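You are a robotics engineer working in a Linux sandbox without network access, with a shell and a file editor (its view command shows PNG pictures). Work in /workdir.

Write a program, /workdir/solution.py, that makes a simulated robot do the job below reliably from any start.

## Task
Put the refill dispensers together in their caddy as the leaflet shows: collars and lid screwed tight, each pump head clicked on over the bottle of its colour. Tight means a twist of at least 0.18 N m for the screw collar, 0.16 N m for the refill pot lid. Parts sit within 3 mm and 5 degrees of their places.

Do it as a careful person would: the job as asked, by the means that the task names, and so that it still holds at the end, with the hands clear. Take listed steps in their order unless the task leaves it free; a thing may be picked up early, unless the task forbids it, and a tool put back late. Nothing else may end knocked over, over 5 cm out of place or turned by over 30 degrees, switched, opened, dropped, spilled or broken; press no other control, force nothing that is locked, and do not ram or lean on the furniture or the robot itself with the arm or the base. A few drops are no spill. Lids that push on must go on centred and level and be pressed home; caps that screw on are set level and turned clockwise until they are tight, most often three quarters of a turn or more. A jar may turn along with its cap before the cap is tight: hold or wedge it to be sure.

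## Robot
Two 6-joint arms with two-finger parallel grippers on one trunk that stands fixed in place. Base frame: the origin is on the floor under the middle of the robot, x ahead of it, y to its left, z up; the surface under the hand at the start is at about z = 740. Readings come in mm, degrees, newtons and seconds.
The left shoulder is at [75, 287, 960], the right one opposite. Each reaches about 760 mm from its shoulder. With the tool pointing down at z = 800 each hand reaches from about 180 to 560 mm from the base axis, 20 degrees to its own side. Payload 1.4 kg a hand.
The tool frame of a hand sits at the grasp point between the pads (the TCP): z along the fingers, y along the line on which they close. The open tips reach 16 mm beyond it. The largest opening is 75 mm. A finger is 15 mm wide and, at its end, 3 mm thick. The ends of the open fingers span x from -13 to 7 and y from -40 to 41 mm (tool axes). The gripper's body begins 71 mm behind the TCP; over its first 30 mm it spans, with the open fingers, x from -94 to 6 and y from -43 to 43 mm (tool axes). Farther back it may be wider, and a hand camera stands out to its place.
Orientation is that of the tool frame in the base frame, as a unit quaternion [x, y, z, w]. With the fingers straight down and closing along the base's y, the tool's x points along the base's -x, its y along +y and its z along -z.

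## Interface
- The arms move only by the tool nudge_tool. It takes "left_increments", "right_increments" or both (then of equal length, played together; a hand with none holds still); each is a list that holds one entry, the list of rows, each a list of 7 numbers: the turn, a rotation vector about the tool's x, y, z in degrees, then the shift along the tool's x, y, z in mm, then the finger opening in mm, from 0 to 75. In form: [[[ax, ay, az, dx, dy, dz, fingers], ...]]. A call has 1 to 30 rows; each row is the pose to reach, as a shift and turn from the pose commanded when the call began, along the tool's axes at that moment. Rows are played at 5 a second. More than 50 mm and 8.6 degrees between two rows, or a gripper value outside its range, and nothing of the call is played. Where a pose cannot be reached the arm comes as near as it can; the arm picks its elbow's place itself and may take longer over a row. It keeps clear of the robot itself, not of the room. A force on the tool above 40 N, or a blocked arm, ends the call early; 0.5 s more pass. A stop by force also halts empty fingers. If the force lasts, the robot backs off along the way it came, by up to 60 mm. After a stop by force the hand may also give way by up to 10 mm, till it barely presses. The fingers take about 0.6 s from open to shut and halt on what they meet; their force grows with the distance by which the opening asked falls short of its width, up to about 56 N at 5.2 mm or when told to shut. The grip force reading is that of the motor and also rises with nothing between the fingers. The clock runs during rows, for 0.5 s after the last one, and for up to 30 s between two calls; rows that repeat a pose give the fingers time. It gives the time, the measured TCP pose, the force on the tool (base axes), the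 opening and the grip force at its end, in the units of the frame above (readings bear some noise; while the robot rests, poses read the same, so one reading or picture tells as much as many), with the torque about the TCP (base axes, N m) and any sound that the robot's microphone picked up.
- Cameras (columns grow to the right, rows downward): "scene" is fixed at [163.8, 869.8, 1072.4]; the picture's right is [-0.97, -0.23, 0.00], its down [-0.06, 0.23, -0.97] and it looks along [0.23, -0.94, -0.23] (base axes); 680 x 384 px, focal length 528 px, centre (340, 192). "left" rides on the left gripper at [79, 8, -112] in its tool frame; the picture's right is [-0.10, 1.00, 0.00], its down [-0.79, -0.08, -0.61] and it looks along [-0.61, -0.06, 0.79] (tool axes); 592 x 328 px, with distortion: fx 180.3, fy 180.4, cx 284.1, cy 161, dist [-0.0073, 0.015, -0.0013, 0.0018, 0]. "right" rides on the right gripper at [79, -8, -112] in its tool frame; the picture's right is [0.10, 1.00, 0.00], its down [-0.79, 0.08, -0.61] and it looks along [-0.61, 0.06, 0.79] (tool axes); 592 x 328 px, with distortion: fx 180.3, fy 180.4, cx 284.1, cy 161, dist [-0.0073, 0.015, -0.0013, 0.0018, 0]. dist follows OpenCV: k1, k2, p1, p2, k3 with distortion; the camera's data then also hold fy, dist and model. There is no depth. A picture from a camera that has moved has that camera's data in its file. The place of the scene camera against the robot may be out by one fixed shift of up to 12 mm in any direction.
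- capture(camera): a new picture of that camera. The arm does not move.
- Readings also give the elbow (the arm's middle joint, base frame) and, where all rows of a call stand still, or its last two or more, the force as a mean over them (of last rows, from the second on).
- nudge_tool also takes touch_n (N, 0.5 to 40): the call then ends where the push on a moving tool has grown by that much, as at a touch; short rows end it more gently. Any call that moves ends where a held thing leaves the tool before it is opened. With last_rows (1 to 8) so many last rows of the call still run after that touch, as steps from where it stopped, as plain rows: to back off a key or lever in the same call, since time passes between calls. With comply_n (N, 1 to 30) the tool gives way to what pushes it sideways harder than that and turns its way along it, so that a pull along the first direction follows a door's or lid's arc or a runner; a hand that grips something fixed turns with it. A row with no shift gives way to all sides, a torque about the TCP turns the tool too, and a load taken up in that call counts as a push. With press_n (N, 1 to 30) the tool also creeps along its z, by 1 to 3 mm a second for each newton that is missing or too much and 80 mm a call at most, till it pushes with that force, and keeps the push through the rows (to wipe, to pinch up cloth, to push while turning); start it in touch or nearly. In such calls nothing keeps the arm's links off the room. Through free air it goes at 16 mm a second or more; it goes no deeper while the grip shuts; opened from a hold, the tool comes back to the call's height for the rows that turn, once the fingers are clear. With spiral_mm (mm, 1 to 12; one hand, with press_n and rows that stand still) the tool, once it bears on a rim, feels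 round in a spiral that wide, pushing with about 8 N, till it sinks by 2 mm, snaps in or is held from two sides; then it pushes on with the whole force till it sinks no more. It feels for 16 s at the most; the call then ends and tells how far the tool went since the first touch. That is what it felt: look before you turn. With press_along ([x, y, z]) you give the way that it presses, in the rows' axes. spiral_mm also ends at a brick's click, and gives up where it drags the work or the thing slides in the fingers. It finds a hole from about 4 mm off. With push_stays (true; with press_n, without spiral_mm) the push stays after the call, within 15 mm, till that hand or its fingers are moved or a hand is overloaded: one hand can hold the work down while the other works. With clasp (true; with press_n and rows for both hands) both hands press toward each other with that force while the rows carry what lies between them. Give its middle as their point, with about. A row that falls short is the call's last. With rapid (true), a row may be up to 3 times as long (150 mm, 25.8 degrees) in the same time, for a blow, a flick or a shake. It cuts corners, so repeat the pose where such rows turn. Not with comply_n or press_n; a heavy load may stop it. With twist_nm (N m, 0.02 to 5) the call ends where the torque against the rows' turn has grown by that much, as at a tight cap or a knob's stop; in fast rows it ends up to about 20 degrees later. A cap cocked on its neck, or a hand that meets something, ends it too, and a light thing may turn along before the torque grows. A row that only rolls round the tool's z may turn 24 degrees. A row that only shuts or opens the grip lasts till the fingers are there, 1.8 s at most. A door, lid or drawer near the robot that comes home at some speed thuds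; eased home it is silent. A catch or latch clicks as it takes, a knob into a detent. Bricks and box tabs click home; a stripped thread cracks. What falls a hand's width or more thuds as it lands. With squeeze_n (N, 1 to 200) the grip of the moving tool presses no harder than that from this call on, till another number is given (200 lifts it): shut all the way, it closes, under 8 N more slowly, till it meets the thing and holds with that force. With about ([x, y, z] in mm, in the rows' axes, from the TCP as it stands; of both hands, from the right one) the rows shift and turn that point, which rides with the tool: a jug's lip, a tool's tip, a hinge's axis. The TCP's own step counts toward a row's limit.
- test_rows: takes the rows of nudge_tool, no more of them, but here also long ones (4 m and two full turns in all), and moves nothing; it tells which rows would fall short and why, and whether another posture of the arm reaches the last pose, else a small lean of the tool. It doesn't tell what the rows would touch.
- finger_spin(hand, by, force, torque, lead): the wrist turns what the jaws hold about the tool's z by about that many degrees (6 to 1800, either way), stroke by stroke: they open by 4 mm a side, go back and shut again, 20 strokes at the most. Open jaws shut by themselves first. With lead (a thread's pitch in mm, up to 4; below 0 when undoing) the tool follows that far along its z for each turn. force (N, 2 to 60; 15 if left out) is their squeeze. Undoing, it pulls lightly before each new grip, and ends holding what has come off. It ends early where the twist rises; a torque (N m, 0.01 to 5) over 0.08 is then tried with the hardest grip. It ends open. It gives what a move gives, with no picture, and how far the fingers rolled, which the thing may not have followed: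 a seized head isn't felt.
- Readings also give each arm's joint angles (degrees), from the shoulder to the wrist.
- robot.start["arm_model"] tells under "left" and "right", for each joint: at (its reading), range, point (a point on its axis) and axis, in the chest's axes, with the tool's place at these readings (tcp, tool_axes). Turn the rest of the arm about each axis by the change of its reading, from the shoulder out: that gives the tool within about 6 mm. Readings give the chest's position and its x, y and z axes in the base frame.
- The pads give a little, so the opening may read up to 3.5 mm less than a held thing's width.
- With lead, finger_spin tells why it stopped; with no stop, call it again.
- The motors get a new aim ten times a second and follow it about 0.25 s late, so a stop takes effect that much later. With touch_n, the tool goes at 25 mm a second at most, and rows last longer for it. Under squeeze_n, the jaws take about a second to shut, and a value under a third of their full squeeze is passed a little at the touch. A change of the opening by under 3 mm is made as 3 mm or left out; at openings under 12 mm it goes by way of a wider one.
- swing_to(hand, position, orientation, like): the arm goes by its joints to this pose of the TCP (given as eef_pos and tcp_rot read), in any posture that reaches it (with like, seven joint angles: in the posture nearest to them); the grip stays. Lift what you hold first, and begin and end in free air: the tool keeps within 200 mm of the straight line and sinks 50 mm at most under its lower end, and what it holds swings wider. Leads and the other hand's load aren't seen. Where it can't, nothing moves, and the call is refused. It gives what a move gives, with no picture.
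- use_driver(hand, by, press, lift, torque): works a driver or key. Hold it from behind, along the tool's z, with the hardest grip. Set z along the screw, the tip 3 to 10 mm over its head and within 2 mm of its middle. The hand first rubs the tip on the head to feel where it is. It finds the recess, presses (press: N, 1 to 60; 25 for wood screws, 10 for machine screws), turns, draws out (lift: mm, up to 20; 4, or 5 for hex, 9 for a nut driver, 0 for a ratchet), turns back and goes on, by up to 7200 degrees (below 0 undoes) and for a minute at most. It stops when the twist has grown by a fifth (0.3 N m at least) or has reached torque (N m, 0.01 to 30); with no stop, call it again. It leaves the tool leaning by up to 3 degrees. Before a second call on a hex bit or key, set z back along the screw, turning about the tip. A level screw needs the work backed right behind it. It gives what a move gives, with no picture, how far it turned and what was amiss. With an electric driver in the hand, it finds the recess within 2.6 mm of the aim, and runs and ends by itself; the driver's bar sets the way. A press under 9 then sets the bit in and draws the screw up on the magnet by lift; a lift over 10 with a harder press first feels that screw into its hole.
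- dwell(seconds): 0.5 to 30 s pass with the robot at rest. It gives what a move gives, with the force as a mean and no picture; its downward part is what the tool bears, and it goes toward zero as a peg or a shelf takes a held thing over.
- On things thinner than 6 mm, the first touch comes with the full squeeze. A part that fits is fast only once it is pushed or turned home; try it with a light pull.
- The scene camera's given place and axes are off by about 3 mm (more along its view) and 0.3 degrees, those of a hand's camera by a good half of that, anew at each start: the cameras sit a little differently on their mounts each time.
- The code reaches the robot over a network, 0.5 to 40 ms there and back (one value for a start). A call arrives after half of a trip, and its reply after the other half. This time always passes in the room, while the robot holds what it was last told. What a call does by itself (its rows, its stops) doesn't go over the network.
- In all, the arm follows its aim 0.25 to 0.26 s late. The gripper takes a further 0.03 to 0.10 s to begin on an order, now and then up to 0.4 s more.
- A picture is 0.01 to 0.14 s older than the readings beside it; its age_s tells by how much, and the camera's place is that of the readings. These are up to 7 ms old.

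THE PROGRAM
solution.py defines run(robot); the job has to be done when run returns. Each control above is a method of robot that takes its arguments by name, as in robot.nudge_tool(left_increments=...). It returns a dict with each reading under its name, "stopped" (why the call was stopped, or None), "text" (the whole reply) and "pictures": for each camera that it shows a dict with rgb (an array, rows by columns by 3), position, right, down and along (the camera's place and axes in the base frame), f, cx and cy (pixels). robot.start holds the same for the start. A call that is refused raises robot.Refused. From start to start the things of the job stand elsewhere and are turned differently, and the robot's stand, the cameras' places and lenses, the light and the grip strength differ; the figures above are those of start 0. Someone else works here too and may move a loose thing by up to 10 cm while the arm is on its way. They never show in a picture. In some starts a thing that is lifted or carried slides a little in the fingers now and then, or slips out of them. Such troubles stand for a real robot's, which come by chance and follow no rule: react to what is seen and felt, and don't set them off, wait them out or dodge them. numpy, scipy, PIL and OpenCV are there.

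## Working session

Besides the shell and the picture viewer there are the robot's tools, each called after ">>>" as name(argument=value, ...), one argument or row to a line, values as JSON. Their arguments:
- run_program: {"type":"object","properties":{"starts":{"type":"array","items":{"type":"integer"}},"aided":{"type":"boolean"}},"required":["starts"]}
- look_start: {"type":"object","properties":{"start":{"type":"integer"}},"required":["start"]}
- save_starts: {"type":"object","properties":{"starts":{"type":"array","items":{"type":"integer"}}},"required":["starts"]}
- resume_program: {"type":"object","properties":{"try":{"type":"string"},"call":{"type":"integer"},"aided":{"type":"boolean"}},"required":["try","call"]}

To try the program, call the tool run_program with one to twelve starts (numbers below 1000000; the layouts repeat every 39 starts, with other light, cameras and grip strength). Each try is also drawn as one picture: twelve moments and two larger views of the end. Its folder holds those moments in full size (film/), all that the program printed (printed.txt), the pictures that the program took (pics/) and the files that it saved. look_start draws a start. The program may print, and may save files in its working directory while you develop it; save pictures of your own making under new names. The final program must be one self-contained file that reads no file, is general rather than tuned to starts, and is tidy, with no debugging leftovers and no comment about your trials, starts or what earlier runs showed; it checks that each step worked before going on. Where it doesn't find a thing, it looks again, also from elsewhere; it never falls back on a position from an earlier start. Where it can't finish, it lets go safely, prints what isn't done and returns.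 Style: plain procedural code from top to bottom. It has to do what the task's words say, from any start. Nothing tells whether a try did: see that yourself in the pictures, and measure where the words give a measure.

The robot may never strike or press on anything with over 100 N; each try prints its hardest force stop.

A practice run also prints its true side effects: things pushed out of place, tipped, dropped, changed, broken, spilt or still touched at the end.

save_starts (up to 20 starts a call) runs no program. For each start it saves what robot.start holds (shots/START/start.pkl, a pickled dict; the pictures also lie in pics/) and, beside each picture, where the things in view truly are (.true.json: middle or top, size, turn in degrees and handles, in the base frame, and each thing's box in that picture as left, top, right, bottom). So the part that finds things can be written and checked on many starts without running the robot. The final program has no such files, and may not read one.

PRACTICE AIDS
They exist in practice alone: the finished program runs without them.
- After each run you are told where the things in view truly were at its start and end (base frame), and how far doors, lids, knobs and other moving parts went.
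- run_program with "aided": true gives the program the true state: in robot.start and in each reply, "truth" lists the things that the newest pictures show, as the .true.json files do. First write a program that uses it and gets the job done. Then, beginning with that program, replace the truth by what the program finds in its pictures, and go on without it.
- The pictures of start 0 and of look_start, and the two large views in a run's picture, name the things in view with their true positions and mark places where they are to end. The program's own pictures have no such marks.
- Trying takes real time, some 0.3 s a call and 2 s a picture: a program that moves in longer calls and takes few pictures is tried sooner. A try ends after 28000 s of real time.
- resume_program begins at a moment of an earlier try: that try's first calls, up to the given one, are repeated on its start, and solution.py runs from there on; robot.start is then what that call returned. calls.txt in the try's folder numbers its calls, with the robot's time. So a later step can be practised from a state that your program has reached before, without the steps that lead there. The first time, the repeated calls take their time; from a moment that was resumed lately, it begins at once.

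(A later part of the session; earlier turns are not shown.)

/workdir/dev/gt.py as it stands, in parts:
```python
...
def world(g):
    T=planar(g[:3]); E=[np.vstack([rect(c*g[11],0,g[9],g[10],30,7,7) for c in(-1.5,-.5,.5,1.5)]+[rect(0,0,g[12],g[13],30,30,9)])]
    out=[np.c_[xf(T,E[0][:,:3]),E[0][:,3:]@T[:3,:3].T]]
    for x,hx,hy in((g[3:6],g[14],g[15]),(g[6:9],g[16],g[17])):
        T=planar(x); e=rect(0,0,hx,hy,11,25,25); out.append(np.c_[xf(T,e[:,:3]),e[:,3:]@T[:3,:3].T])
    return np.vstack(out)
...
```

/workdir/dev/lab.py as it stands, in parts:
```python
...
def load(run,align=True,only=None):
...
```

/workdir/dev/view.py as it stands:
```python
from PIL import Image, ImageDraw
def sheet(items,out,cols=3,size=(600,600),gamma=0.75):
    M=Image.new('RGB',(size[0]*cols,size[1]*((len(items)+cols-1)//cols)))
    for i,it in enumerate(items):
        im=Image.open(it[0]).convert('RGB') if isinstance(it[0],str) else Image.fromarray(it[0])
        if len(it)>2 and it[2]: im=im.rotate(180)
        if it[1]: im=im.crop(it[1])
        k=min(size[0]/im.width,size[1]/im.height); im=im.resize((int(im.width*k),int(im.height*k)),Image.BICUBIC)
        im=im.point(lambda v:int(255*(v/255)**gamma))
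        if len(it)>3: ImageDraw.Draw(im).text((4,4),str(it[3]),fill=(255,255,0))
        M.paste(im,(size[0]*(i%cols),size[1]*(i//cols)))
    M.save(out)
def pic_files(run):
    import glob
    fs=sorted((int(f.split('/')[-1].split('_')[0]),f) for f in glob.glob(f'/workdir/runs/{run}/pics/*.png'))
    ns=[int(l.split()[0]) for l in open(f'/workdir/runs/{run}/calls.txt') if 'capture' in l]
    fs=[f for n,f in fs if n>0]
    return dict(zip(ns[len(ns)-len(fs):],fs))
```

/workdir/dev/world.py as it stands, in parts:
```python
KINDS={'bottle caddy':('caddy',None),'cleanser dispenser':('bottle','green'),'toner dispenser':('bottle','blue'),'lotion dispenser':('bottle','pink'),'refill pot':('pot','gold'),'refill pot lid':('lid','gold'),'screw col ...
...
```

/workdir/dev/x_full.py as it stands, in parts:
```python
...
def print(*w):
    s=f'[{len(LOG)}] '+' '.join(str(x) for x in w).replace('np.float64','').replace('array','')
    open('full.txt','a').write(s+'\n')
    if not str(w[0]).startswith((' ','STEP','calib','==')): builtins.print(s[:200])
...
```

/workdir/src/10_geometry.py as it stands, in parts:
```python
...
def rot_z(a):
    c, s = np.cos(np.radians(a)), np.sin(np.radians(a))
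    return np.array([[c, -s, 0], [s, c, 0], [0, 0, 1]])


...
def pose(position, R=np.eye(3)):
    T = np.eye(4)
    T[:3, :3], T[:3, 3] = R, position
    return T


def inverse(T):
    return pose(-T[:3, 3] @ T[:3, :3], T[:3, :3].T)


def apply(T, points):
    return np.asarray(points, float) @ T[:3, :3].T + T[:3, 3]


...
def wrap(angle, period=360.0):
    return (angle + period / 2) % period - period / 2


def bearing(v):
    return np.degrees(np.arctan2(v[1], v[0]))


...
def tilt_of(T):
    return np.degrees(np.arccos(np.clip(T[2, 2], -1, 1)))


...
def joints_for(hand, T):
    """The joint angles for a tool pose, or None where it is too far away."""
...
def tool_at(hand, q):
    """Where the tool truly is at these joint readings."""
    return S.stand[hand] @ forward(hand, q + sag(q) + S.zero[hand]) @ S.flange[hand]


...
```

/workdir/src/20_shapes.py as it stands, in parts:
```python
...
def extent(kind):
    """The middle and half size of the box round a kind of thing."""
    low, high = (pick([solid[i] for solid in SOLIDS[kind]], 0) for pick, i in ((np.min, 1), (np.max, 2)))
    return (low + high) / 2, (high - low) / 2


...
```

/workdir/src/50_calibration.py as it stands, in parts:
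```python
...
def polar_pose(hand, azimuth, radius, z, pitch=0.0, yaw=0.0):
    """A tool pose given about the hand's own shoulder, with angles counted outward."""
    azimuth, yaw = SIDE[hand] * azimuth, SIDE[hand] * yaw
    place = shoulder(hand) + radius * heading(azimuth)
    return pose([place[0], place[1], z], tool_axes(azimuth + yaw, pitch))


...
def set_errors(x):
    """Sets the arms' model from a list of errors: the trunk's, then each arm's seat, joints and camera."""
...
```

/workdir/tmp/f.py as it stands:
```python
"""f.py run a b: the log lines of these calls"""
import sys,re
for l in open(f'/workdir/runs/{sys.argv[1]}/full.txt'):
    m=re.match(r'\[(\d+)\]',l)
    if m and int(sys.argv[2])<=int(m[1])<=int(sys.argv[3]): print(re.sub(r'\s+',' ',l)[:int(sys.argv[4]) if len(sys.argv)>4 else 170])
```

```bash
cd /workdir; cat tmp/p.py; cat tmp/ed.py; cat tmp/j.py; cat tmp/v.py; cat dev/build.py; cat src/50_calibration.py | head -60
```

```text
exec(open('/workdir/dev/lab.py').read()); exec(open('/workdir/dev/world.py').read())
def note(*w): pass
for n in sys.argv[1:]:
    D,V=load3(f'022_start{n}'); learn_wood(V); S.things=[]; S.working=None; S.holding=dict(left=None,right=None); S.caddy=new_thing('caddy',D['caddy']); find_furniture(V)
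    w=share_maps(V,('wood',),744)[0]; print(n,'front',(w[:45:2,np.abs(YS)<300]>.7).mean(1).round(1))
    for T in rack_places(): print(against(new_thing('insert',T,'white'),D['truth']))
    for k,c in [('bottle',c) for c in('green','blue','pink')]+[('pot','gold'),('lid','gold')]+[('collar','gold')]*3+[('head',c) for c in('green','blue','pink')]: find(new_thing(k,None,c),V)
    def show(th,goals,seated):
        t0=time.time(); takes,puts=stances(th,[(0,th.T)],False),stances(th,goals,True,seated); p=link(th.kind,takes,puts); t1=time.time()
        r=plan_relay(th,takes,puts) if p.cost>14 and takes else SimpleNamespace(total=np.inf); t2=time.time()
        v=viewpoint(centre(th),190+np.linalg.norm(extent(th.kind)[1]),[th])
        print(' ',th.kind,th.colour,centre(th).round(),len(takes),len(puts),*[f'{q.cost:.1f} {q.hand[0]} {q.take[0]},{q.take[1]} {q.put[0]},{q.put[1]} {q.goal[:2,3].round()} t{tilt_of(q.goal):.0f}' for q in (p,r) if hasattr(q,'hand')],f'tot {r.total:.1f} view {v[0]:.1f} {v[1]} time {t1-t0:.1f} {t2-t1:.1f} {time.time()-t2:.1f}')
    G=caddy_places(); show(S.caddy,G,False); S.caddy.T=G[0][1]; print(G[0][0],G[0][1][:2,3],bearing(G[0][1][:,0]))
    for k,c,p in [('pot',None,3)]+[(k,COLOURS[p] if k in('bottle','head') else None,p) for k in('bottle','insert','collar','head') for p in range(3)]+[('lid',None,3)]:
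        th=next_of(k,c); show(th,[(0,seat_at(p,REST[k]))],True); th.seat=(p,HOME[k]); follow_caddy()
        if k in('lid','collar'): print('    ',best_strokes(th))
import re
def sub(f,a,b,n=1):
    p='/workdir/src/'+f; s=open(p).read()
    assert s.count(a)>=1,(f,a[:60]); assert n!=1 or s.count(a)==1,(f,'many',a[:60]); open(p,'w').write(s.replace(a,b))
def fn(f,name,new):
    p='/workdir/src/'+f; s=open(p).read()
    m=re.search(r'^(@functools.*\n)?def '+name+r'\(.*?(?=\n\n\n|\Z)',s,re.S|re.M) if False else re.search(r'^def '+name+r'\(.*?(?=\n\n\n|\n*\Z)',s,re.S|re.M)
    assert m,(f,name); s=s[:m.start()]+new.strip('\n')+s[m.end():]; open(p,'w').write(re.sub(r'\n{4,}','\n\n\n',s))
"""jumps: things that moved while not held"""
exec(open('/workdir/dev/lab.py').read())
for run in sys.argv[1:]:
    D=pickle.load(open(f'/workdir/runs/{run}/log.pkl','rb')); seen=[]; out=[]
    for l in D['log']:
        if l['call']!='capture': continue
        for t in l.get('truth') or []:
            if not any(k in t['name'] for k in ('dispenser','collar','head','pot','caddy','insert')): continue
            c=np.array(t['centre'])
            if c[2]>830: continue
            if not any(s[0]==t['name'] and np.linalg.norm(s[1]-c)<12 for s in seen):
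                seen.append((t['name'],c))
                held=[x for x in l['things'] if x[4] is not None]
                if l['n']>58 and not (held and held[0][1] in t['name'].replace('dispenser','bottle')) and not (c[0]<345 and abs(c[1]-30)<150): out.append((l['n'],t['name'],c.round().tolist(),t['tilt']))
    print(run,out)
"""v.py run:n,n ... : held thing overlays (pose as known BEFORE the picture)"""
exec(open('/workdir/dev/lab.py').read())
it=[]
for a in sys.argv[1:]:
    run,ns=a.split(':'); ns=[int(n) for n in ns.split(',')]
    D,V=load(run,False,ns)
    for v in V:
        held=[t for t in v.things if t[4] is not None]
        T=tool_at(v.hand,v.q)
        if held: kind=held[0][1]; P=T@held[0][4]
        else:
            t=min((t for t in v.things if t[3] is not None),key=lambda t:np.linalg.norm(apply(t[3],extent(t[1])[0]*[0,0,1.6])-T[:3,3])); kind=t[1]; P=t[3]
        th=SimpleNamespace(kind=kind); c=apply(P,extent(kind)[0])
        half=45 if kind in('insert','bottle') else 30
        it.append((zoom(v,c,half,4*45/half),None,False,f'{run[-7:]} {v.n}'))
        im=v.lens['rgb']; k=4*45/half; z=zoom(v,c,half,k).copy(); u=np.round(project(v.lens,v.camera,np.array([c]))[0])+.5
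        _,uv,_=visible_edges(v,th,P,[])
        for p in uv: cv2.circle(z,tuple(np.round((half-(p-u))*k-.5).astype(int)),1,(255,0,0),-1)
        it.append((z,None,False,''))
sheet(it,'/workdir/tmp/a.png',4,(360,360),.75)
"""build.py [extra files...] : solution.py = src/*.py + extras"""
import glob,sys
out=''.join(open(f).read().rstrip('\n')+'\n\n\n' for f in sorted(glob.glob('/workdir/src/*.py'))+sys.argv[1:]).rstrip('\n')+'\n'
compile(out,'solution.py','exec'); open('/workdir/solution.py','w').write(out); print(len(out.split('\n')),'lines')
# ---------------------------------------------------------------- calibration

def polar_pose(hand, azimuth, radius, z, pitch=0.0, yaw=0.0):
    """A tool pose given about the hand's own shoulder, with angles counted outward."""
    azimuth, yaw = SIDE[hand] * azimuth, SIDE[hand] * yaw
    place = shoulder(hand) + radius * heading(azimuth)
    return pose([place[0], place[1], z], tool_axes(azimuth + yaw, pitch))


def swing(hand, T, opening=None):
    joints = sweep(hand, S.aim[hand], joints_at(hand, T))
    return play(hand, joints + joints[-1:] * 2, opening)


def parking_pose(hand):
    """Up and aside; what the hand holds stays level."""
    pitch = 0 if S.holding[hand] is None else max(-np.degrees(np.arcsin(aim(hand)[2, 0])), 0)
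    return polar_pose(hand, 10, 260 + 3 * pitch, 1000, pitch)


def park(hand):
    swing(hand, parking_pose(hand))


def vantage(hand, target, distance, yaw=0.0, pitch=0.0, roll=0.0, lowest=900.0):
    """A pose in reach from which the hand's camera shows the target clear of the fingers."""
    outward = bearing(target - shoulder(hand))
    R = tool_axes(outward + yaw, pitch, roll)
    place = target - R @ (MOUNT[hand][:3, 3] + distance * np.array([-0.33, 0.0, 0.94]))
    place[2] = max(place[2], lowest)
    for back in sorted(range(-200, 300, 10), key=abs):
        T = pose(place - back * heading(outward), R)
        if joint_room(joints_at(hand, T)) > 5 and T[0, 3] > 215:
            return T
    return None


def sight_caddy(view, guesses):
    """The caddy as one view shows it, starting from these poses, or None."""
    caddy = SimpleNamespace(kind="caddy")
    spread = [20, 20, 15, 4, 4, 6]
    fits = [fit_edges(caddy, T, [view], spread, (6, 4, 3, 2, 2)) for T in guesses]
    best = max(fits, key=lambda fit: fit.match * (fit.count > 70))
    fits = [best] + [fit_edges(caddy, best.T @ pose([shift, 0, 0]), [view], spread, (4, 3, 2, 2)) for shift in (-62, 62)]
    best = max(fits, key=lambda fit: fit.match * (fit.count > 70))
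    best.view, best.camera = view, view.camera
    return best if best.match > 0.8 and best.count > 70 else None


def set_errors(x):
    """Sets the arms' model from a list of errors: the trunk's, then each arm's seat, joints and camera."""
    chest = pose([0, 0, 960])
    trunk = chest @ moved(np.eye(4), x[:6]) @ inverse(chest)
    for hand, (seat, zero, mount) in zip(SIDE, x[6:42].reshape(2, 3, 6)):
        S.stand[hand] = trunk @ moved(pose(shoulder(hand)), seat) @ pose(-shoulder(hand))
        S.zero[hand] = zero
        S.flange[hand] = moved(MOUNT[hand], mount) @ inverse(MOUNT[hand])


def calibrate(sightings):
```

```bash
cd /workdir; export OMP_NUM_THREADS=1 OPENBLAS_NUM_THREADS=1; cat > tmp/t1.py <<'E'
exec(open('/workdir/dev/lab.py').read())
for r,z in ((260,1000),(245,970),(250,960),(240,980),(230,980),(260,950)):
    print(r,z,joints_for('left',polar_pose('left',10,r,z)), joints_for('left',polar_pose('left',10,r+90,z,30)))
E
python3 tmp/t1.py; python3 tmp/f.py 029_start44 1150 1300 170 | head -60; python3 tmp/f.py 029_start69 290 350 200 | head -40
```

```text
260 1000 [-10.     7.05  92.55  80.4   90.     0.  ] [-10.    -0.91 103.28  47.63  90.    -0.  ]
245 970 [-10.     3.71 103.03  73.25  90.     0.  ] [-10.    -3.96 113.01  40.95  90.     0.  ]
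250 960 [-10.     4.95 103.98  71.07  90.     0.  ] [-10.    -2.61 114.03  38.58  90.     0.  ]
240 980 [-10.     2.56 101.98  75.46  90.     0.  ] [-10.    -5.21 111.88  43.33  90.     0.  ]
230 980 [-10.     0.39 104.21  75.4   90.     0.  ] [-10.    -7.4  113.82  43.58  90.     0.  ]
260 950 [-10.     7.34 103.6   69.06  90.     0.  ] [-10.    -0.09 113.88  36.22  90.    -0.  ]
[291] hover [ 0.08 -1.06 25.63 -0.22 -0.05 0.09] 
[292] touch [-1.53 2.36 20.3 0.51 0.24 0.18] 
[293] wiggle [-1.63 2.47 20.06 0.67 0.39 0.19] 
[294] wiggle [-1.58 2.63 20.14 0.76 0.41 0.1 ] 
[298] load bottle 108 0.86 0.019 [-0. 0.06 -0.01 0.03 0. -0.09] 39.1 
[298] refit caddy 106 0.87 0.0 [-0.08 -0.23 0.05 -0.01 -0.04 -0.09] 
[301] load bottle 108 0.87 0.019 [-0.05 0.06 -0.02 0.03 0.02 -0.1 ] 39.1 
[301] refit caddy 144 0.85 -0.001 [ 0.18 0.37 -0.08 0.08 0.01 0.05] 
[307] hover [-0.22 -1.64 26.44 -0.21 -0.13 -0.03] 
[308] touch [-2.93 2. 20.22 0.41 0.3 -0.12] 
[309] wiggle [-2.71 2.36 20.11 0.63 0.51 -0.07] 
[310] wiggle [-1.96 3.03 20.08 0.88 0.44 0.13] 
[314] load bottle 108 0.88 0.02 [ 0.01 -0.03 0.06 -0. 0.01 -0.04] 39.1 
[314] refit caddy 103 0.84 0.0 [ 0.17 -0.24 0.04 -0.02 -0.02 0.02] 
[321] load bottle 108 0.87 0.019 [-0.02 0.07 -0.02 0.03 -0.01 -0.03] 39.1 
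[321] refit caddy 147 0.83 -0.0 [ 0.06 0.1 -0.02 0.05 0.02 0.1 ] 
[327] hover [ 0.58 -1.26 26.08 -0.19 -0.09 -0.1 ] 
[328] touch [-1.62 2.52 20.39 0.42 0.21 0.02] 
[329] wiggle [-1.83 2.72 20.19 0.57 0.35 0.02] 
[330] wiggle [-1.75 2.62 19.99 0.71 0.48 0.04] 
[334] load bottle 108 0.88 0.019 [0.03 0.05 0.02 0.04 0.01 0.02] 39.1 
[334] refit caddy 103 0.86 0.0 [-0.37 -0.31 0.06 -0.01 -0.03 -0.19] 
[341] load bottle 108 0.86 0.019 [-0. 0.04 0.01 0.03 -0.04 0.02] 39.1 
[341] refit caddy 143 0.79 -0.001 [ 0.12 0.46 -0.13 0.07 0.02 0.17] 
[347] hover [ 0.73 -2.16 26.14 -0.4 -0.23 -0.07] 
[348] touch [-1.29 3.3 17.75 0.62 0.04 0.01] 
[349] wiggle [-0.58 4.62 14.54 1.15 0.05 -0.15] 
[350] down [-0.31 4.62 5.11 0.56 -0.52 -0.22] 
```

```bash
cd /workdir; export OMP_NUM_THREADS=1 OPENBLAS_NUM_THREADS=1; cat tmp/h.py; python3 tmp/f.py 029_start69 225 292 200 | head -40; python3 tmp/h.py bottle 029_start69 029_start55 029_start39 2>&1 | head -60
```

```text
exec(open('/workdir/dev/lab.py').read()); exec(open('/workdir/dev/world.py').read())
import re
want=sys.argv[1].split(',')
for run in sys.argv[2:]:
    D=pickle.load(open(f'/workdir/runs/{run}/log.pkl','rb')); L=D['log']
    S.zero={};S.stand={};S.flange={}; set_errors(D['errors'])
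    lines=[(int(l[1:l.index(']')]),l[l.index(']')+1:].rstrip()) for l in open(f'/workdir/runs/{run}/full.txt') if l[0]=='[']
    caps=[l for l in L if l['call']=='capture']
    for i,(n,s) in enumerate(lines):
        if not s.startswith('   hover'): continue
        k=max(j for j,c in enumerate(caps) if c['n']<n); c=caps[k]; h=c['args']['camera']; T=tool_at(h,c['q'][h])
        num,kind,col,_,held,_=[t for t in c['things'] if t[4] is not None][0]
        if kind not in want: continue
        P=T@held; ce=apply(P,extent(kind)[0])
        tr=min((t for t in c['truth'] if KINDS.get(t['name'],(0,))[0]==kind),key=lambda t:np.linalg.norm(t['centre']-ce),default=None)
        jars=[t for t in c['things'] if t[5] and t[1] in('bottle','pot')]
        if tr is None or not jars: continue
        j=min(jars,key=lambda t:np.linalg.norm(t[3][:2,3]-P[:2,3])); jc=apply(j[3],extent(j[1])[0])
        tj=min((t for t in c['truth'] if KINDS.get(t['name'],(0,))[0]==j[1]),key=lambda t:np.linalg.norm(t['centre']-jc),default=None)
        if tj is None: continue
        ti=[np.subtract(t['centre'],tj['centre'])[:2] for t in c['truth'] if t['name']=='pump insert' and np.linalg.norm(np.subtract(t['centre'],tj['centre'])[:2])<9]
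        err=(np.array(tr['centre'])-tj['centre'])-(ce-jc); y=bearing(T[:,1])-90; e=rot_z(-y)@err
        seq=[]
        for m,t in lines[i+1:]:
            w=t.split()
            if w[0] not in('touch','wiggle','down','press'): break
            v=re.findall(r'-?\d+\.?\d*',t[t.index('['):]); seq.append(w[0][0]+f'{float(v[2]):.1f}'+('*' if 'True' in t else ''))
        print(run[-7:],c['n'],kind,'fwd/side/z',e.round(1),'tilt',tr['tilt'],f'{tilt_of(P):.0f} pitch {180-tilt_of(T):.0f}',ti,*seq,t[-22:] if w[0] not in('refit',) else '')
[233] refit bottle 96 0.73 0.018 [0.93 0.72 0.2 0.03 0.02 0.56] 
[233] shut 39.1 [-0.24 1.28 -0.19 -0.38 0.06 -0.47] 
[235] load bottle 96 0.74 0.008 [ 0.16 0.01 -0.04 -0.09 -0.06 -0.05] 39.1 
[237] refit caddy 236 0.39 -0.003 [-0.2 0.46 -0.27 0.02 0.01 -0.3 ] 
[240] refit caddy 356 0.84 0.002 [ 0.54 2.03 0.17 -0.08 -0.01 0.1 ] 
[243] refit caddy 238 0.41 0.0 [-0.65 -1.76 0.06 -0. 0.02 -0.52] 
[246] refit caddy 354 0.82 0.001 [-0.05 0.18 0.1 -0.01 0.02 -0.1 ] 
[249] refit caddy 240 0.37 -0.0 [-0.76 -1.7 0. -0. -0.07 -0.67] 
[252] refit caddy 351 0.83 -0.0 [-0.45 0.05 -0.04 -0.03 0.03 0.04] 
[255] load bottle 108 0.89 0.02 [-0.16 -5.74 -6.86 -5.02 0.05 -0.11] 39.1 
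[255] refit caddy 102 0.87 -0.0 [ 0.53 -1.51 0.01 0.02 -0.04 -0.08] 
[262] load bottle 108 0.83 0.021 [-0.06 0.14 -0.06 0.07 0.06 -0.11] 39.1 
[262] refit caddy 144 0.81 -0.002 [-0.26 -0.38 -0.24 0.1 -0.01 0.09] 
[265] hover [ 2.16 -2.6 26.27 -0.4 -0.35 -0.04] 
[266] touch [-1.29 2.36 20.25 0.39 0.15 0.06] 
[267] wiggle [-1.44 2.57 20.1 0.7 0.42 0.04] 
[268] wiggle [-1.39 2.6 20.09 0.7 0.39 -0.02] 
[272] load bottle 108 0.9 0.021 [-0.03 0.09 0. 0.06 0.02 -0.08] 39.1 
[272] refit caddy 103 0.88 0.001 [-0.17 -0.49 0.08 -0.01 -0.06 -0.11] 
[281] load bottle 108 0.86 0.021 [-0.09 0.05 0.05 0.06 0.09 -0.04] 39.1 
[281] refit caddy 99 0.89 -0.0 [-0.19 0.32 -0.01 -0.01 -0.03 -0.03] 
[285] load bottle 108 0.86 0.02 [-0.01 0.1 -0.01 0.06 -0.05 -0.1 ] 39.1 
[285] refit caddy 150 0.81 -0.001 [ 0.38 0.26 -0.15 0.11 0.02 0.11] 
[291] hover [ 0.08 -1.06 25.63 -0.22 -0.05 0.09] 
[292] touch [-1.53 2.36 20.3 0.51 0.24 0.18] 
start69 152 bottle fwd/side/z [ 7.  -0.4  0. ] tilt 0 0 pitch 8 [] t15.7 w7.1 d-0.7 
start69 185 bottle fwd/side/z [-1.  -1.1  4.5] tilt 0 0 pitch 5 [] t17.1 w17.1 d16.8 0.05  0.03 -0.25] 39.5
start69 205 bottle fwd/side/z [-2.1 -1.5  4.6] tilt 1 1 pitch 6 [] t14.7 w10.9 d-3.8 
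start69 262 bottle fwd/side/z [-2.8 -2.2  1.6] tilt 1 1 pitch 26 [] t20.2 w20.1 w20.1 0.06  0.02 -0.08] 39.1
start69 285 bottle fwd/side/z [-0.9  2.4  1.9] tilt 1 0 pitch 25 [] t20.3 w20.1 w20.1 0.03  0.   -0.09] 39.1
start69 301 bottle fwd/side/z [-1.3 -2.2  1.4] tilt 1 0 pitch 25 [] t20.2 w20.1 w20.1 0.    0.01 -0.04] 39.1
start69 321 bottle fwd/side/z [-1.1 -1.7  1.3] tilt 1 0 pitch 25 [] t20.4 w20.2 w20.0 2 0.04 0.01 0.02] 39.1
start69 341 bottle fwd/side/z [-1.2 -1.7  1.4] tilt 1 1 pitch 25 [] t17.8 w14.5 d5.1 d-1.7 
start55 161 bottle fwd/side/z [ 2.8  0.6 -0.5] tilt 0 0 pitch 0 [] t18.0 w12.4 d0.7 
start55 210 bottle fwd/side/z [ 1.1 -0.8 -0.8] tilt 0 0 pitch 15 [] t22.2 w22.1 w22.2 0.01 -0.01  0.08] 39.2
start55 241 bottle fwd/side/z [ 1.7 -1.1 -0.7] tilt 0 0 pitch 15 [] t22.2 w22.1 w22.3 0.04  0.06  0.07] 39.2
start55 265 bottle fwd/side/z [ 1.4 -1.5 -1. ] tilt 0 0 pitch 15 [] t22.7 w22.6 w22.6 ket: it does not go in
start55 327 bottle fwd/side/z [ 0.1 -1.4 -0.5] tilt 0 0 pitch 15 [] t19.3 w14.9 d4.0 d0.0 
start55 385 bottle fwd/side/z [ 2.  -0.3 -0.3] tilt 0 0 pitch 15 [] t22.1 w22.4 w22.4 0.01 -0.02  0.04] 39.2
start55 401 bottle fwd/side/z [ 0.8 -0.5 -1. ] tilt 0 0 pitch 15 [] t20.0 w16.4 d5.6 d0.3 
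start39 131 bottle fwd/side/z [ 2.9 -0.6  0.4] tilt 0 0 pitch 1 [] t17.7 w10.1 d-0.7 
start39 172 bottle fwd/side/z [ 0.4 -0.8  1.4] tilt 0 0 pitch 15 [] t18.5 w14.3 d3.9 d-1.4 
start39 220 bottle fwd/side/z [-0.3 -0.6  1.4] tilt 0 0 pitch 15 [] t18.6 w16.2 d6.5 d-1.4 
```

```bash
cd /workdir; export OMP_NUM_THREADS=1 OPENBLAS_NUM_THREADS=1; cat > tmp/h2.py <<'E'
"""bottle vs pocket truth errors at last capture before hover"""
exec(open('/workdir/dev/lab.py').read()); exec(open('/workdir/dev/world.py').read())
import re
for run in sys.argv[1:]:
    D=pickle.load(open(f'/workdir/runs/{run}/log.pkl','rb')); L=D['log']
    S.zero={};S.stand={};S.flange={}; set_errors(D['errors'])
    lines=[(int(l[1:l.index(']')]),l[l.index(']')+1:].rstrip()) for l in open(f'/workdir/runs/{run}/full.txt') if l[0]=='[']
    caps=[l for l in L if l['call']=='capture']
    for i,(n,s) in enumerate(lines):
        if not s.startswith('   hover'): continue
        k=max(j for j,c in enumerate(caps) if c['n']<n); c=caps[k]; h=c['args']['camera']; T=tool_at(h,c['q'][h])
        if k+1>=len(caps): continue
        num,kind,col,_,held,_=[t for t in c['things'] if t[4] is not None][0]
        if kind not in JARS: continue
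        P=T@held; ce=apply(P,extent(kind)[0])
        tr=min((t for t in c['truth'] if KINDS.get(t['name'],(0,))[0]==kind),key=lambda t:np.linalg.norm(t['centre']-ce),default=None)
        tc=[t for t in c['truth'] if 'caddy' in t['name']]
        if tr is None or not tc: continue
        tc=tc[0]; C=[t for t in caps[k+1]['things'] if t[1]=='caddy'][0][3]
        TC=pose([*tc['centre'][:2],740],rot_z(bearing(C[:,0])+wrap(tc['yaw']-bearing(C[:,0]),180)))
        a=apply(inverse(TC),tr['centre']); b=apply(inverse(C),ce); y=bearing(T[:,1])-90
        e=rot_z(-y)@C[:3,:3]@(a-b); dy=wrap(tr['yaw']-tc['yaw'],90)-wrap(bearing(P[:,0])-bearing(C[:,0]),90)
        hv=np.array(re.findall(r'-?\d+\.?\d*',s[s.index('['):]),float)
        seq=[]
        for m,t in lines[i+1:]:
            w=t.split()
            if w[0] not in('touch','wiggle','down','press'): break
            v=np.array(re.findall(r'-?\d+\.?\d*',t[t.index('['):]),float); u=rot_z(-y)@v[:3]; seq.append(w[0][0]+f'({u[0]:.1f},{u[1]:.1f},{u[2]:.1f})')
        print(run[-7:],c['n'],kind,h[0],'err',e.round(1),f'yaw {dy:.1f} tilt',tr['tilt'],f'p {180-tilt_of(T):.0f} J6 {c["q"][h][5]:.0f} hover',(rot_z(-y)@hv[:3])[:2].round(1),*seq[:3],'OK' if len(seq)>2 and seq[-1][0]=='d' else 'xx')
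E
python3 tmp/h2.py 029_start69 029_start55 029_start39 029_start44 029_start42 029_start49 029_start54 2>&1 | cut -c1-190
```

```text
start69 123 pot l err [ 1.2  0.2 -0.2] yaw 0.1 tilt 0 p 6 J6 41 hover [-0.2  0.5] t(-0.8,1.1,19.1) w(-1.5,1.6,15.0) d(-1.2,1.6,4.6) OK
start69 152 bottle l err [1.6 0.7 0.2] yaw 1.0 tilt 0 p 8 J6 57 hover [-0.2 -0.3] t(-0.7,0.9,15.7) w(-0.9,1.7,7.1) d(-0.6,1.2,-0.7) OK
start69 185 bottle l err [-2.3  0.3  4.4] yaw -0.9 tilt 0 p 5 J6 -33 hover [ 0.7 -0.3] t(-0.7,-1.2,17.1) w(-0.7,-1.4,17.1) d(-0.8,-1.4,16.8) OK
start69 205 bottle l err [-3.   0.3  4.5] yaw -0.1 tilt 1 p 6 J6 -33 hover [1.3 0.8] t(-1.5,-1.4,14.7) w(-1.3,-1.4,10.9) d(-1.2,-1.1,-3.8) OK
start69 262 bottle l err [-2.4 -0.9  1.2] yaw 0.1 tilt 1 p 26 J6 -40 hover [2.6 2.2] t(-2.4,-1.3,20.2) w(-2.6,-1.4,20.1) w(-2.6,-1.4,20.1) xx
start69 285 bottle l err [-2.1 -0.1  1.9] yaw 0.1 tilt 1 p 25 J6 -40 hover [1.1 0.1] t(-2.4,-1.5,20.3) w(-2.5,-1.6,20.1) w(-2.6,-1.6,20.1) xx
start69 301 bottle l err [-1.6 -0.5  1.4] yaw 0.1 tilt 1 p 25 J6 -39 hover [ 1.6 -0.2] t(-2.0,-2.9,20.2) w(-2.4,-2.7,20.1) w(-3.0,-1.9,20.1) xx
start69 321 bottle l err [-1.1 -0.2  1.3] yaw 0.2 tilt 1 p 25 J6 -39 hover [1.3 0.6] t(-2.5,-1.6,20.4) w(-2.7,-1.8,20.2) w(-2.6,-1.7,20.0) xx
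start69 341 bottle l err [-1.5 -0.1  1.4] yaw 0.2 tilt 1 p 25 J6 -39 hover [2.2 0.7] t(-3.3,-1.3,17.8) w(-4.6,-0.5,14.5) d(-4.6,-0.3,5.1) OK
start55 102 pot l err [ 0.3  0.5 -1.1] yaw 0.9 tilt 0 p 0 J6 28 hover [ 0.2 -0.3] t(1.8,-1.0,22.6) w(2.0,-0.8,22.6) w(2.9,-0.5,22.4) xx
start55 113 pot l err [ 0.4 -0.1 -0.9] yaw -0.0 tilt 0 p 1 J6 28 hover [ 0.3 -0.6] t(1.7,-1.4,22.5) w(1.7,-1.2,22.7) w(2.6,-0.5,22.8) xx
start55 128 pot l err [ 1.   0.  -0.6] yaw -0.0 tilt 0 p 1 J6 27 hover [-0.2 -0.2] t(0.5,0.3,16.3) w(0.8,0.2,15.2) d(0.9,0.2,4.6) OK
start55 161 bottle l err [ 1.8 -0.3 -0.7] yaw 0.9 tilt 0 p 0 J6 50 hover [-0.1 -0.3] t(-0.3,0.6,18.0) w(-0.1,1.0,12.4) d(0.2,1.1,0.7) OK
start55 210 bottle l err [ 0.9  0.2 -0.8] yaw 1.0 tilt 0 p 15 J6 -40 hover [1.  0.4] t(0.3,0.1,22.2) w(0.3,0.3,22.1) w(0.6,0.2,22.2) xx
start55 241 bottle l err [ 1.8  0.2 -0.7] yaw 0.0 tilt 0 p 15 J6 -40 hover [ 0.1 -0.5] t(-1.1,-0.6,22.2) w(-1.2,-0.8,22.1) w(-1.1,-0.4,22.3) xx
start55 265 bottle l err [ 1.6 -0.3 -0.9] yaw 0.3 tilt 0 p 15 J6 -41 hover [1.7 1.1] t(-0.2,-0.1,22.7) w(-0.5,0.2,22.6) w(-0.8,0.4,22.6) xx
start55 327 bottle l err [ 1.  -0.5 -0.4] yaw -0.1 tilt 0 p 15 J6 -41 hover [0.4 0.4] t(-1.1,-0.3,19.3) w(-1.9,-0.8,14.9) d(-2.0,-0.6,4.0) OK
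start55 385 bottle l err [ 1.7 -0.1 -0.4] yaw 0.3 tilt 0 p 15 J6 -48 hover [0.6 1.1] t(-0.2,0.4,22.1) w(-0.1,0.2,22.4) w(-0.3,0.7,22.4) xx
start55 401 bottle l err [ 1.3 -0.4 -0.7] yaw 0.8 tilt 0 p 15 J6 -48 hover [0.6 1.1] t(-0.8,-0.7,20.0) w(-0.4,-0.1,16.4) d(-0.5,-0.1,5.6) OK
start39 104 pot l err [ 0.8 -0.8  0. ] yaw 0.1 tilt 0 p 0 J6 28 hover [-0.   0.3] t(-0.6,0.6,19.3) w(-0.7,0.6,15.8) d(-0.9,0.7,5.6) OK
start39 131 bottle l err [ 0.7 -1.   0.3] yaw 1.1 tilt 0 p 1 J6 50 hover [-0.2  0.4] t(-0.1,1.0,17.7) w(0.2,2.4,10.1) d(0.6,2.2,-0.7) OK
start39 172 bottle l err [0.3 0.  1.1] yaw 1.0 tilt 0 p 15 J6 -39 hover [0.5 0.7] t(-1.4,-0.9,18.5) w(-1.3,-0.5,14.3) d(-1.3,-0.3,3.9) OK
start39 220 bottle l err [-0.7 -0.1  1.1] yaw 1.1 tilt 0 p 15 J6 -47 hover [-0.4 -0.2] t(-1.2,-0.9,18.6) w(-0.9,-1.0,16.2) d(-1.0,-1.0,6.5) OK
start44 101 pot l err [ 0.4  0.3 -0.5] yaw 0.1 tilt 0 p 0 J6 19 hover [ 0.1 -0.5] t(-0.4,-0.3,18.8) w(-1.3,0.0,15.3) d(-1.6,0.2,4.9) OK
start44 134 bottle l err [ 0.3  0.8 -0.3] yaw 0.0 tilt 0 p 0 J6 43 hover [ 0.1 -0. ] t(0.5,0.9,18.8) w(0.0,1.4,12.3) d(-0.0,1.8,-0.2) OK
start44 179 bottle l err [ 0.4 -0.1  0.9] yaw -0.0 tilt 1 p 15 J6 -48 hover [1.  0.4] t(-0.8,-1.7,19.1) w(-1.0,-1.7,14.7) d(-0.9,-1.5,5.0) OK
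start44 229 bottle l err [ 0.7 -0.6  1. ] yaw -0.1 tilt 1 p 15 J6 -57 hover [0.4 1.2] t(-1.6,-1.6,19.0) w(-1.5,-1.0,17.1) d(-1.7,-1.0,7.8) OK
start42 101 pot l err [ 1.4  0.5 -0.8] yaw 1.1 tilt 0 p 8 J6 22 hover [-0.2  0.5] t(0.3,0.2,19.8) w(0.4,0.8,15.0) d(0.2,0.9,3.9) OK
start42 131 bottle l err [ 1.3 -0.3  0.1] yaw 0.9 tilt 0 p 7 J6 49 hover [-0.3 -0.3] t(-0.2,0.8,18.7) w(-0.5,1.3,14.2) d(-0.5,1.5,2.3) OK
start42 172 bottle l err [ 1.2  0.  -0.5] yaw 0.3 tilt 0 p 15 J6 -44 hover [ 0.7 -0.3] t(-1.1,-0.8,20.1) w(-1.9,-1.5,14.0) d(-2.1,-1.4,3.6) OK
start42 220 bottle l err [0.4 0.5 0.1] yaw -0.0 tilt 0 p 15 J6 -53 hover [-0.   0.3] t(-0.6,-0.4,18.9) w(-1.5,-0.6,16.9) d(-1.8,-0.7,8.3) OK
start49 107 pot l err [ 1.5 -0.4 -0.4] yaw 0.1 tilt 1 p 1 J6 49 hover [0.4 0.1] t(0.1,1.2,19.1) w(0.3,1.6,14.5) d(0.4,1.7,3.6) OK
start49 135 bottle l err [ 1.1 -1.2 -0.6] yaw -1.0 tilt 0 p 15 J6 68 hover [ 0.  -0.8] t(-1.0,1.4,14.9) w(-1.3,2.0,8.7) d(-1.0,1.7,-0.1) OK
start49 186 bottle l err [ 1.4 -0.7  0.3] yaw -0.8 tilt 1 p 15 J6 -24 hover [ 0.1 -0.1] t(-2.3,-0.9,16.6) w(-2.5,-1.0,12.1) d(-2.4,-0.8,0.2) OK
start49 237 bottle l err [ 0.1 -0.1  1.6] yaw -0.0 tilt 1 p 30 J6 -30 hover [1.8 1.4] t(-1.6,0.2,18.4) w(-1.8,-0.6,16.2) d(-1.6,-0.6,6.2) OK
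start54 101 pot l err [ 0.8  0.3 -0. ] yaw -0.0 tilt 0 p 0 J6 32 hover [ 0.3 -0.4] t(0.0,0.5,17.6) w(0.1,0.9,15.2) d(-0.2,1.3,3.7) OK
start54 128 bottle l err [0.2 0.6 0.4] yaw 0.1 tilt 0 p 8 J6 53 hover [ 0.3 -1.7] t(-1.1,0.9,15.1) w(-0.4,1.6,11.6) d(-0.4,2.0,-0.5) OK
start54 179 bottle l err [ 0.8  0.1 -0.4] yaw 0.1 tilt 0 p 13 J6 -38 hover [0.5 0.3] t(-2.2,-0.6,18.5) w(-2.7,-0.7,12.4) d(-2.7,-0.5,0.1) OK
start54 229 bottle l err [ 0.6  0.9 -0.2] yaw -0.8 tilt 0 p 15 J6 -45 hover [ 0.4 -0.1] t(-1.3,-0.4,18.9) w(-1.3,-0.3,15.9) d(-1.4,-0.3,5.2) OK
```

```bash
cd /workdir; export OMP_NUM_THREADS=1 OPENBLAS_NUM_THREADS=1; for r in 39 44 49 54 55 69 42; do awk -v r=$r '/STEP/{if(n!="")printf "%s:%d/%d ", k, n, l; n=0; l=0; k=($4=="gold"||$4=="green"||$4=="blue"||$4=="pink")?$5:$4; k=substr(k,1,3)} /hover/{n++} /load/{l++} END{print k":"n, "  <-"r}' runs/029_start$r/full.txt; done; python3 tmp/h.py head,collar,lid,insert 029_start39 029_start44 029_start55 029_start54 | cut -c1-150
```

```text
rou:0/0 cad:0/2 pot:1/3 bot:1/3 bot:1/3 bot:1/3 ins:1/1 ins:1/1 ins:1/1 col:1/3 col:1/3 col:1/3 hea:1/3 hea:1/3 hea:1/3 lid:1/3 han:0   <-39
rou:0/0 cad:0/2 pot:1/3 bot:1/3 bot:1/3 bot:1/3 ins:1/1 ins:1/1 ins:1/1 col:1/3 col:1/3 col:1/3 hea:1/3 hea:1/3 hea:1/5 lid:2/5 han:0   <-44
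rou:0/0 cad:0/2 pot:1/3 bot:1/3 bot:1/3 bot:1/3 ins:1/1 ins:1/1 ins:1/1 col:1/3 col:1/3 col:2/5 hea:1/3 hea:1/3 hea:1/3 lid:1/3 han:0   <-49
rou:0/0 cad:0/2 pot:1/3 bot:1/3 bot:1/3 bot:1/3 ins:1/1 ins:1/1 ins:1/1 col:1/3 col:1/3 col:1/3 hea:1/3 hea:15/47 hea:1/3 lid:1/3 han:0   <-54
rou:0/0 cad:0/2 pot:3/7 bot:1/3 bot:4/15 bot:2/6 ins:1/1 ins:1/1 ins:1/1 col:1/3 col:1/3 col:1/3 hea:1/3 hea:1/3 hea:0/0 han:0   <-55
rou:0/0 cad:0/4 pot:1/3 bot:1/3 bot:2/5 bot:5/12 ins:1/1 ins:0/0 han:0   <-69
rou:0/0 cad:0/2 pot:1/3 bot:1/3 bot:1/3 bot:1/3 ins:1/1 ins:1/1 ins:1/1 col:0/0 han:0   <-42
start39 254 insert fwd/side/z [-0.8  0.5  2.3] tilt 0 0 pitch 8 [array([-1.,  0.])] t29.1 w26.7 d17.3 d12.4 
start39 286 insert fwd/side/z [-0.3 -0.7  2.3] tilt 0 0 pitch 16 [array([-1., -1.])] t29.9 w24.6 d14.7 
start39 329 insert fwd/side/z [-0.6  0.2  0.7] tilt 0 1 pitch 16 [array([-1., -1.])] t29.5 w22.6 d13.8 
start39 363 collar fwd/side/z [ 0.6 -0.3  1.2] tilt 0 1 pitch 7 [array([-1., -1.])] t90.8 w87.3 
start39 442 collar fwd/side/z [-0.1  0.2  0.1] tilt 1 0 pitch 0 [array([ 0., -1.])] t87.8 w87.6 
start39 538 collar fwd/side/z [0.1 1.2 0.2] tilt 0 0 pitch 8 [array([-1.,  0.])] t90.6 w87.8 
start39 604 head fwd/side/z [-0.6  0.   2.5] tilt 1 1 pitch 15 [array([0., 0.])] t119.7 w118.3 p115.5 p113.2 p108.3* 
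start39 631 head fwd/side/z [-0.5 -0.1  0.8] tilt 0 0 pitch 15 [array([0., 0.])] t120.5 w119.1 p117.1 p114.4 p110.0* 
start39 659 head fwd/side/z [-1.1 -2.6  0.5] tilt 0 0 pitch 23 [array([1., 0.])] t120.7 w118.9 p116.2 p113.3 p108.8* 
start39 723 lid fwd/side/z [-0.6  0.7  1.3] tilt 1 0 pitch 0 [] t53.6 w51.5 d48.2 
start44 267 insert fwd/side/z [-0.7 -0.2  1.1] tilt 0 0 pitch 7 [array([-1., -1.])] t30.9 w25.9 d15.3 d12.9 
start44 300 insert fwd/side/z [-1.  -0.5  1.4] tilt 0 0 pitch 15 [array([-1., -1.])] t31.0 w24.6 d15.1 d13.6 
start44 340 insert fwd/side/z [-1.  -1.8  1. ] tilt 0 0 pitch 15 [array([-1., -2.])] t28.5 w23.7 d13.9 
start44 372 collar fwd/side/z [-0.7 -0.1 -0.2] tilt 0 1 pitch 0 [array([0., 0.])] t91.7 w88.0 
start44 442 collar fwd/side/z [-0.7 -2.3 -1.8] tilt 0 0 pitch 23 [array([0., 0.])] t90.1 w89.9 d89.4 
start44 506 collar fwd/side/z [-1.1 -0.4 -0.8] tilt 0 0 pitch 38 [array([1., 1.])] t95.9 w89.0 
start44 575 head fwd/side/z [-0.5 -0.3 -1.5] tilt 0 0 pitch 0 [array([ 0., -1.])] t122.3 w120.9 p119.0 p116.6 p112.4* 
start44 604 head fwd/side/z [-0.6  1.6 -0.6] tilt 1 0 pitch 7 [array([0., 0.])] t121.2 w120.1 p118.0 p115.3 p110.9* 
start44 693 head fwd/side/z [-1.2  0.9 -0.2] tilt 0 0 pitch 15 [array([-1., -1.])] t120.9 w120.3 p118.2 p115.3 p110.9* 
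start44 803 lid fwd/side/z [-2.3  0.6 -0. ] tilt 1 0 pitch 23 [] t55.4 w55.0 w55.1 0.01  0.01  0.  ] 42.3
start44 823 lid fwd/side/z [-0.1 -0.3  0.9] tilt 1 1 pitch 23 [] t54.7 w49.4 
start55 445 insert fwd/side/z [-1.7 -0.1  1.4] tilt 1 0 pitch 15 [array([-2.,  0.])] t28.3 w26.3 d16.0 d13.0 
start55 481 insert fwd/side/z [-2.   1.5  1.2] tilt 2 0 pitch 15 [array([-2.,  1.])] t28.6 w24.7 d14.2 
start55 515 insert fwd/side/z [-1.5  1.7 -0. ] tilt 1 0 pitch 23 [array([-2.,  1.])] t29.6 w22.3 d14.2 
start55 546 collar fwd/side/z [-1.2  0.6  0.2] tilt 0 0 pitch 0 [array([0., 0.])] t91.3 w88.0 
start55 617 collar fwd/side/z [-0.2 -0.3 -0.1] tilt 0 0 pitch 30 [array([0., 0.])] t89.5 w89.0 d88.4 
start55 692 collar fwd/side/z [ 2.   0.1 -0.2] tilt 1 0 pitch 45 [array([ 0., -1.])] t89.1 w88.7 
start55 763 head fwd/side/z [-0.4  0.1  0.2] tilt 0 0 pitch 0 [array([ 0., -1.])] t121.1 w119.8 p117.9 p116.4 p111.8* 
start55 797 head fwd/side/z [-1.  -1.4  0.4] tilt 1 0 pitch 7 [array([ 0., -1.])] t120.9 w119.9 p118.2 p116.1 p111.9* 
start54 266 insert fwd/side/z [-1.9  0.5  1.6] tilt 1 0 pitch 8 [array([-2.,  0.])] t30.9 w27.0 d18.4 d12.9 
start54 302 insert fwd/side/z [-0.4 -0.   1.3] tilt 1 0 pitch 14 [array([-1., -1.])] t28.2 w26.2 d15.9 d13.4 
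start54 350 insert fwd/side/z [-2.1 -0.1  4.2] tilt 1 0 pitch 14 [array([-3., -2.])] t28.8 w27.9 d14.8 
start54 379 collar fwd/side/z [-1.4  0.6  0.6] tilt 1 0 pitch 7 [array([ 0., -1.])] t93.0 w89.0 
start54 450 collar fwd/side/z [-2.4 -0.9  2.1] tilt 1 0 pitch 22 [array([0., 1.])] t89.1 w86.1 
start54 516 collar fwd/side/z [-2.  -1.5  1.2] tilt 0 0 pitch 38 [array([0., 0.])] t96.8 w94.9 w88.4 
start54 585 head fwd/side/z [-1.1  0.2  0.5] tilt 0 0 pitch 15 [array([-1.,  0.])] t121.1 w119.7 p118.0 p115.9 p111.6* 
start54 646 head fwd/side/z [ 0.1 -1.  -1.1] tilt 180 0 pitch 0 [array([-1., -1.])] t124.1 w123.9 p122.3 p121.8 p121.2 0.01  0.   -0.12] 16.5
start54 664 head fwd/side/z [ 0.6 -0.5 -1.4] tilt 180 0 pitch 0 [array([ 0., -1.])] t123.6 w123.5 p122.7 0.01  0.   -0.06] 16.5
start54 680 head fwd/side/z [-0.6 -1.1 -1.3] tilt 180 0 pitch 0 [array([0., 0.])] t124.0 w123.8 p122.7 p121.9 0.01 -0.   -0.06] 16.5
start54 696 head fwd/side/z [-0.  -1.5 -1. ] tilt 179 1 pitch 0 [array([0., 0.])] t123.9 w123.7 p122.4 p121.9 0.   -0.   -0.01] 16.5
start54 709 head fwd/side/z [ 0.6 -0.5 -1.7] tilt 180 1 pitch 1 [array([ 0., -1.])] t123.8 w123.6 p122.5 0.01 -0.   -0.03] 16.5
start54 720 head fwd/side/z [ 0.3 -1.2 -1.6] tilt 179 1 pitch 1 [array([0., 0.])] t123.8 w123.4 p122.5 0.02  0.01 -0.16] 16.5
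start54 735 head fwd/side/z [-0.5 -0.9 -0.7] tilt 179 1 pitch 1 [array([ 0., -1.])] t123.6 w123.5 p122.5 tle: it does not go in
start54 844 head fwd/side/z [-1.5 -1.9 -0.2] tilt 177 1 pitch 14 [array([ 0., -1.])] t122.6 w122.5 p121.7 0.    0.    0.01] 16.5
start54 862 head fwd/side/z [-2.  -0.2  0.1] tilt 178 0 pitch 14 [array([0., 0.])] t122.6 w122.4 p121.7 0.    0.    0.01] 16.5
start54 882 head fwd/side/z [-1.  -1.  -0.2] tilt 177 1 pitch 14 [array([ 0., -1.])] t122.6 w122.4 p121.7 0.    0.    0.01] 16.5
start54 897 head fwd/side/z [-2.6 -1.3  0.1] tilt 178 0 pitch 15 [array([-1.,  0.])] t122.5 w122.5 p121.5 0.    0.01  0.01] 16.5
start54 917 head fwd/side/z [-3.3 -1.6 -0.1] tilt 178 0 pitch 15 [array([0., 0.])] t122.4 w122.3 p121.1 0.    0.01  0.01] 16.5
start54 937 head fwd/side/z [-3.4 -1.2  0. ] tilt 178 0 pitch 15 [array([0., 0.])] t122.1 w122.0 p121.3 0.    0.01  0.01] 16.5
start54 955 head fwd/side/z [-2.9 -1.9  0.6] tilt 178 0 pitch 15 [array([0., 0.])] t122.3 w122.4 p121.3 tle: it does not go in
start54 1077 head fwd/side/z [-2.   0.2  0.6] tilt 0 0 pitch 8 [array([0., 0.])] t119.6 w118.6 p117.1 p114.6 p110.7* 
start54 1110 head fwd/side/z [-1.3 -0.1  0.3] tilt 1 0 pitch 15 [array([ 0., -1.])] t120.9 w119.6 p117.6 p115.1 p110.9* 
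start54 1163 lid fwd/side/z [-0.3  0.5  0.2] tilt 1 0 pitch 1 [] t53.9 w49.5 
```

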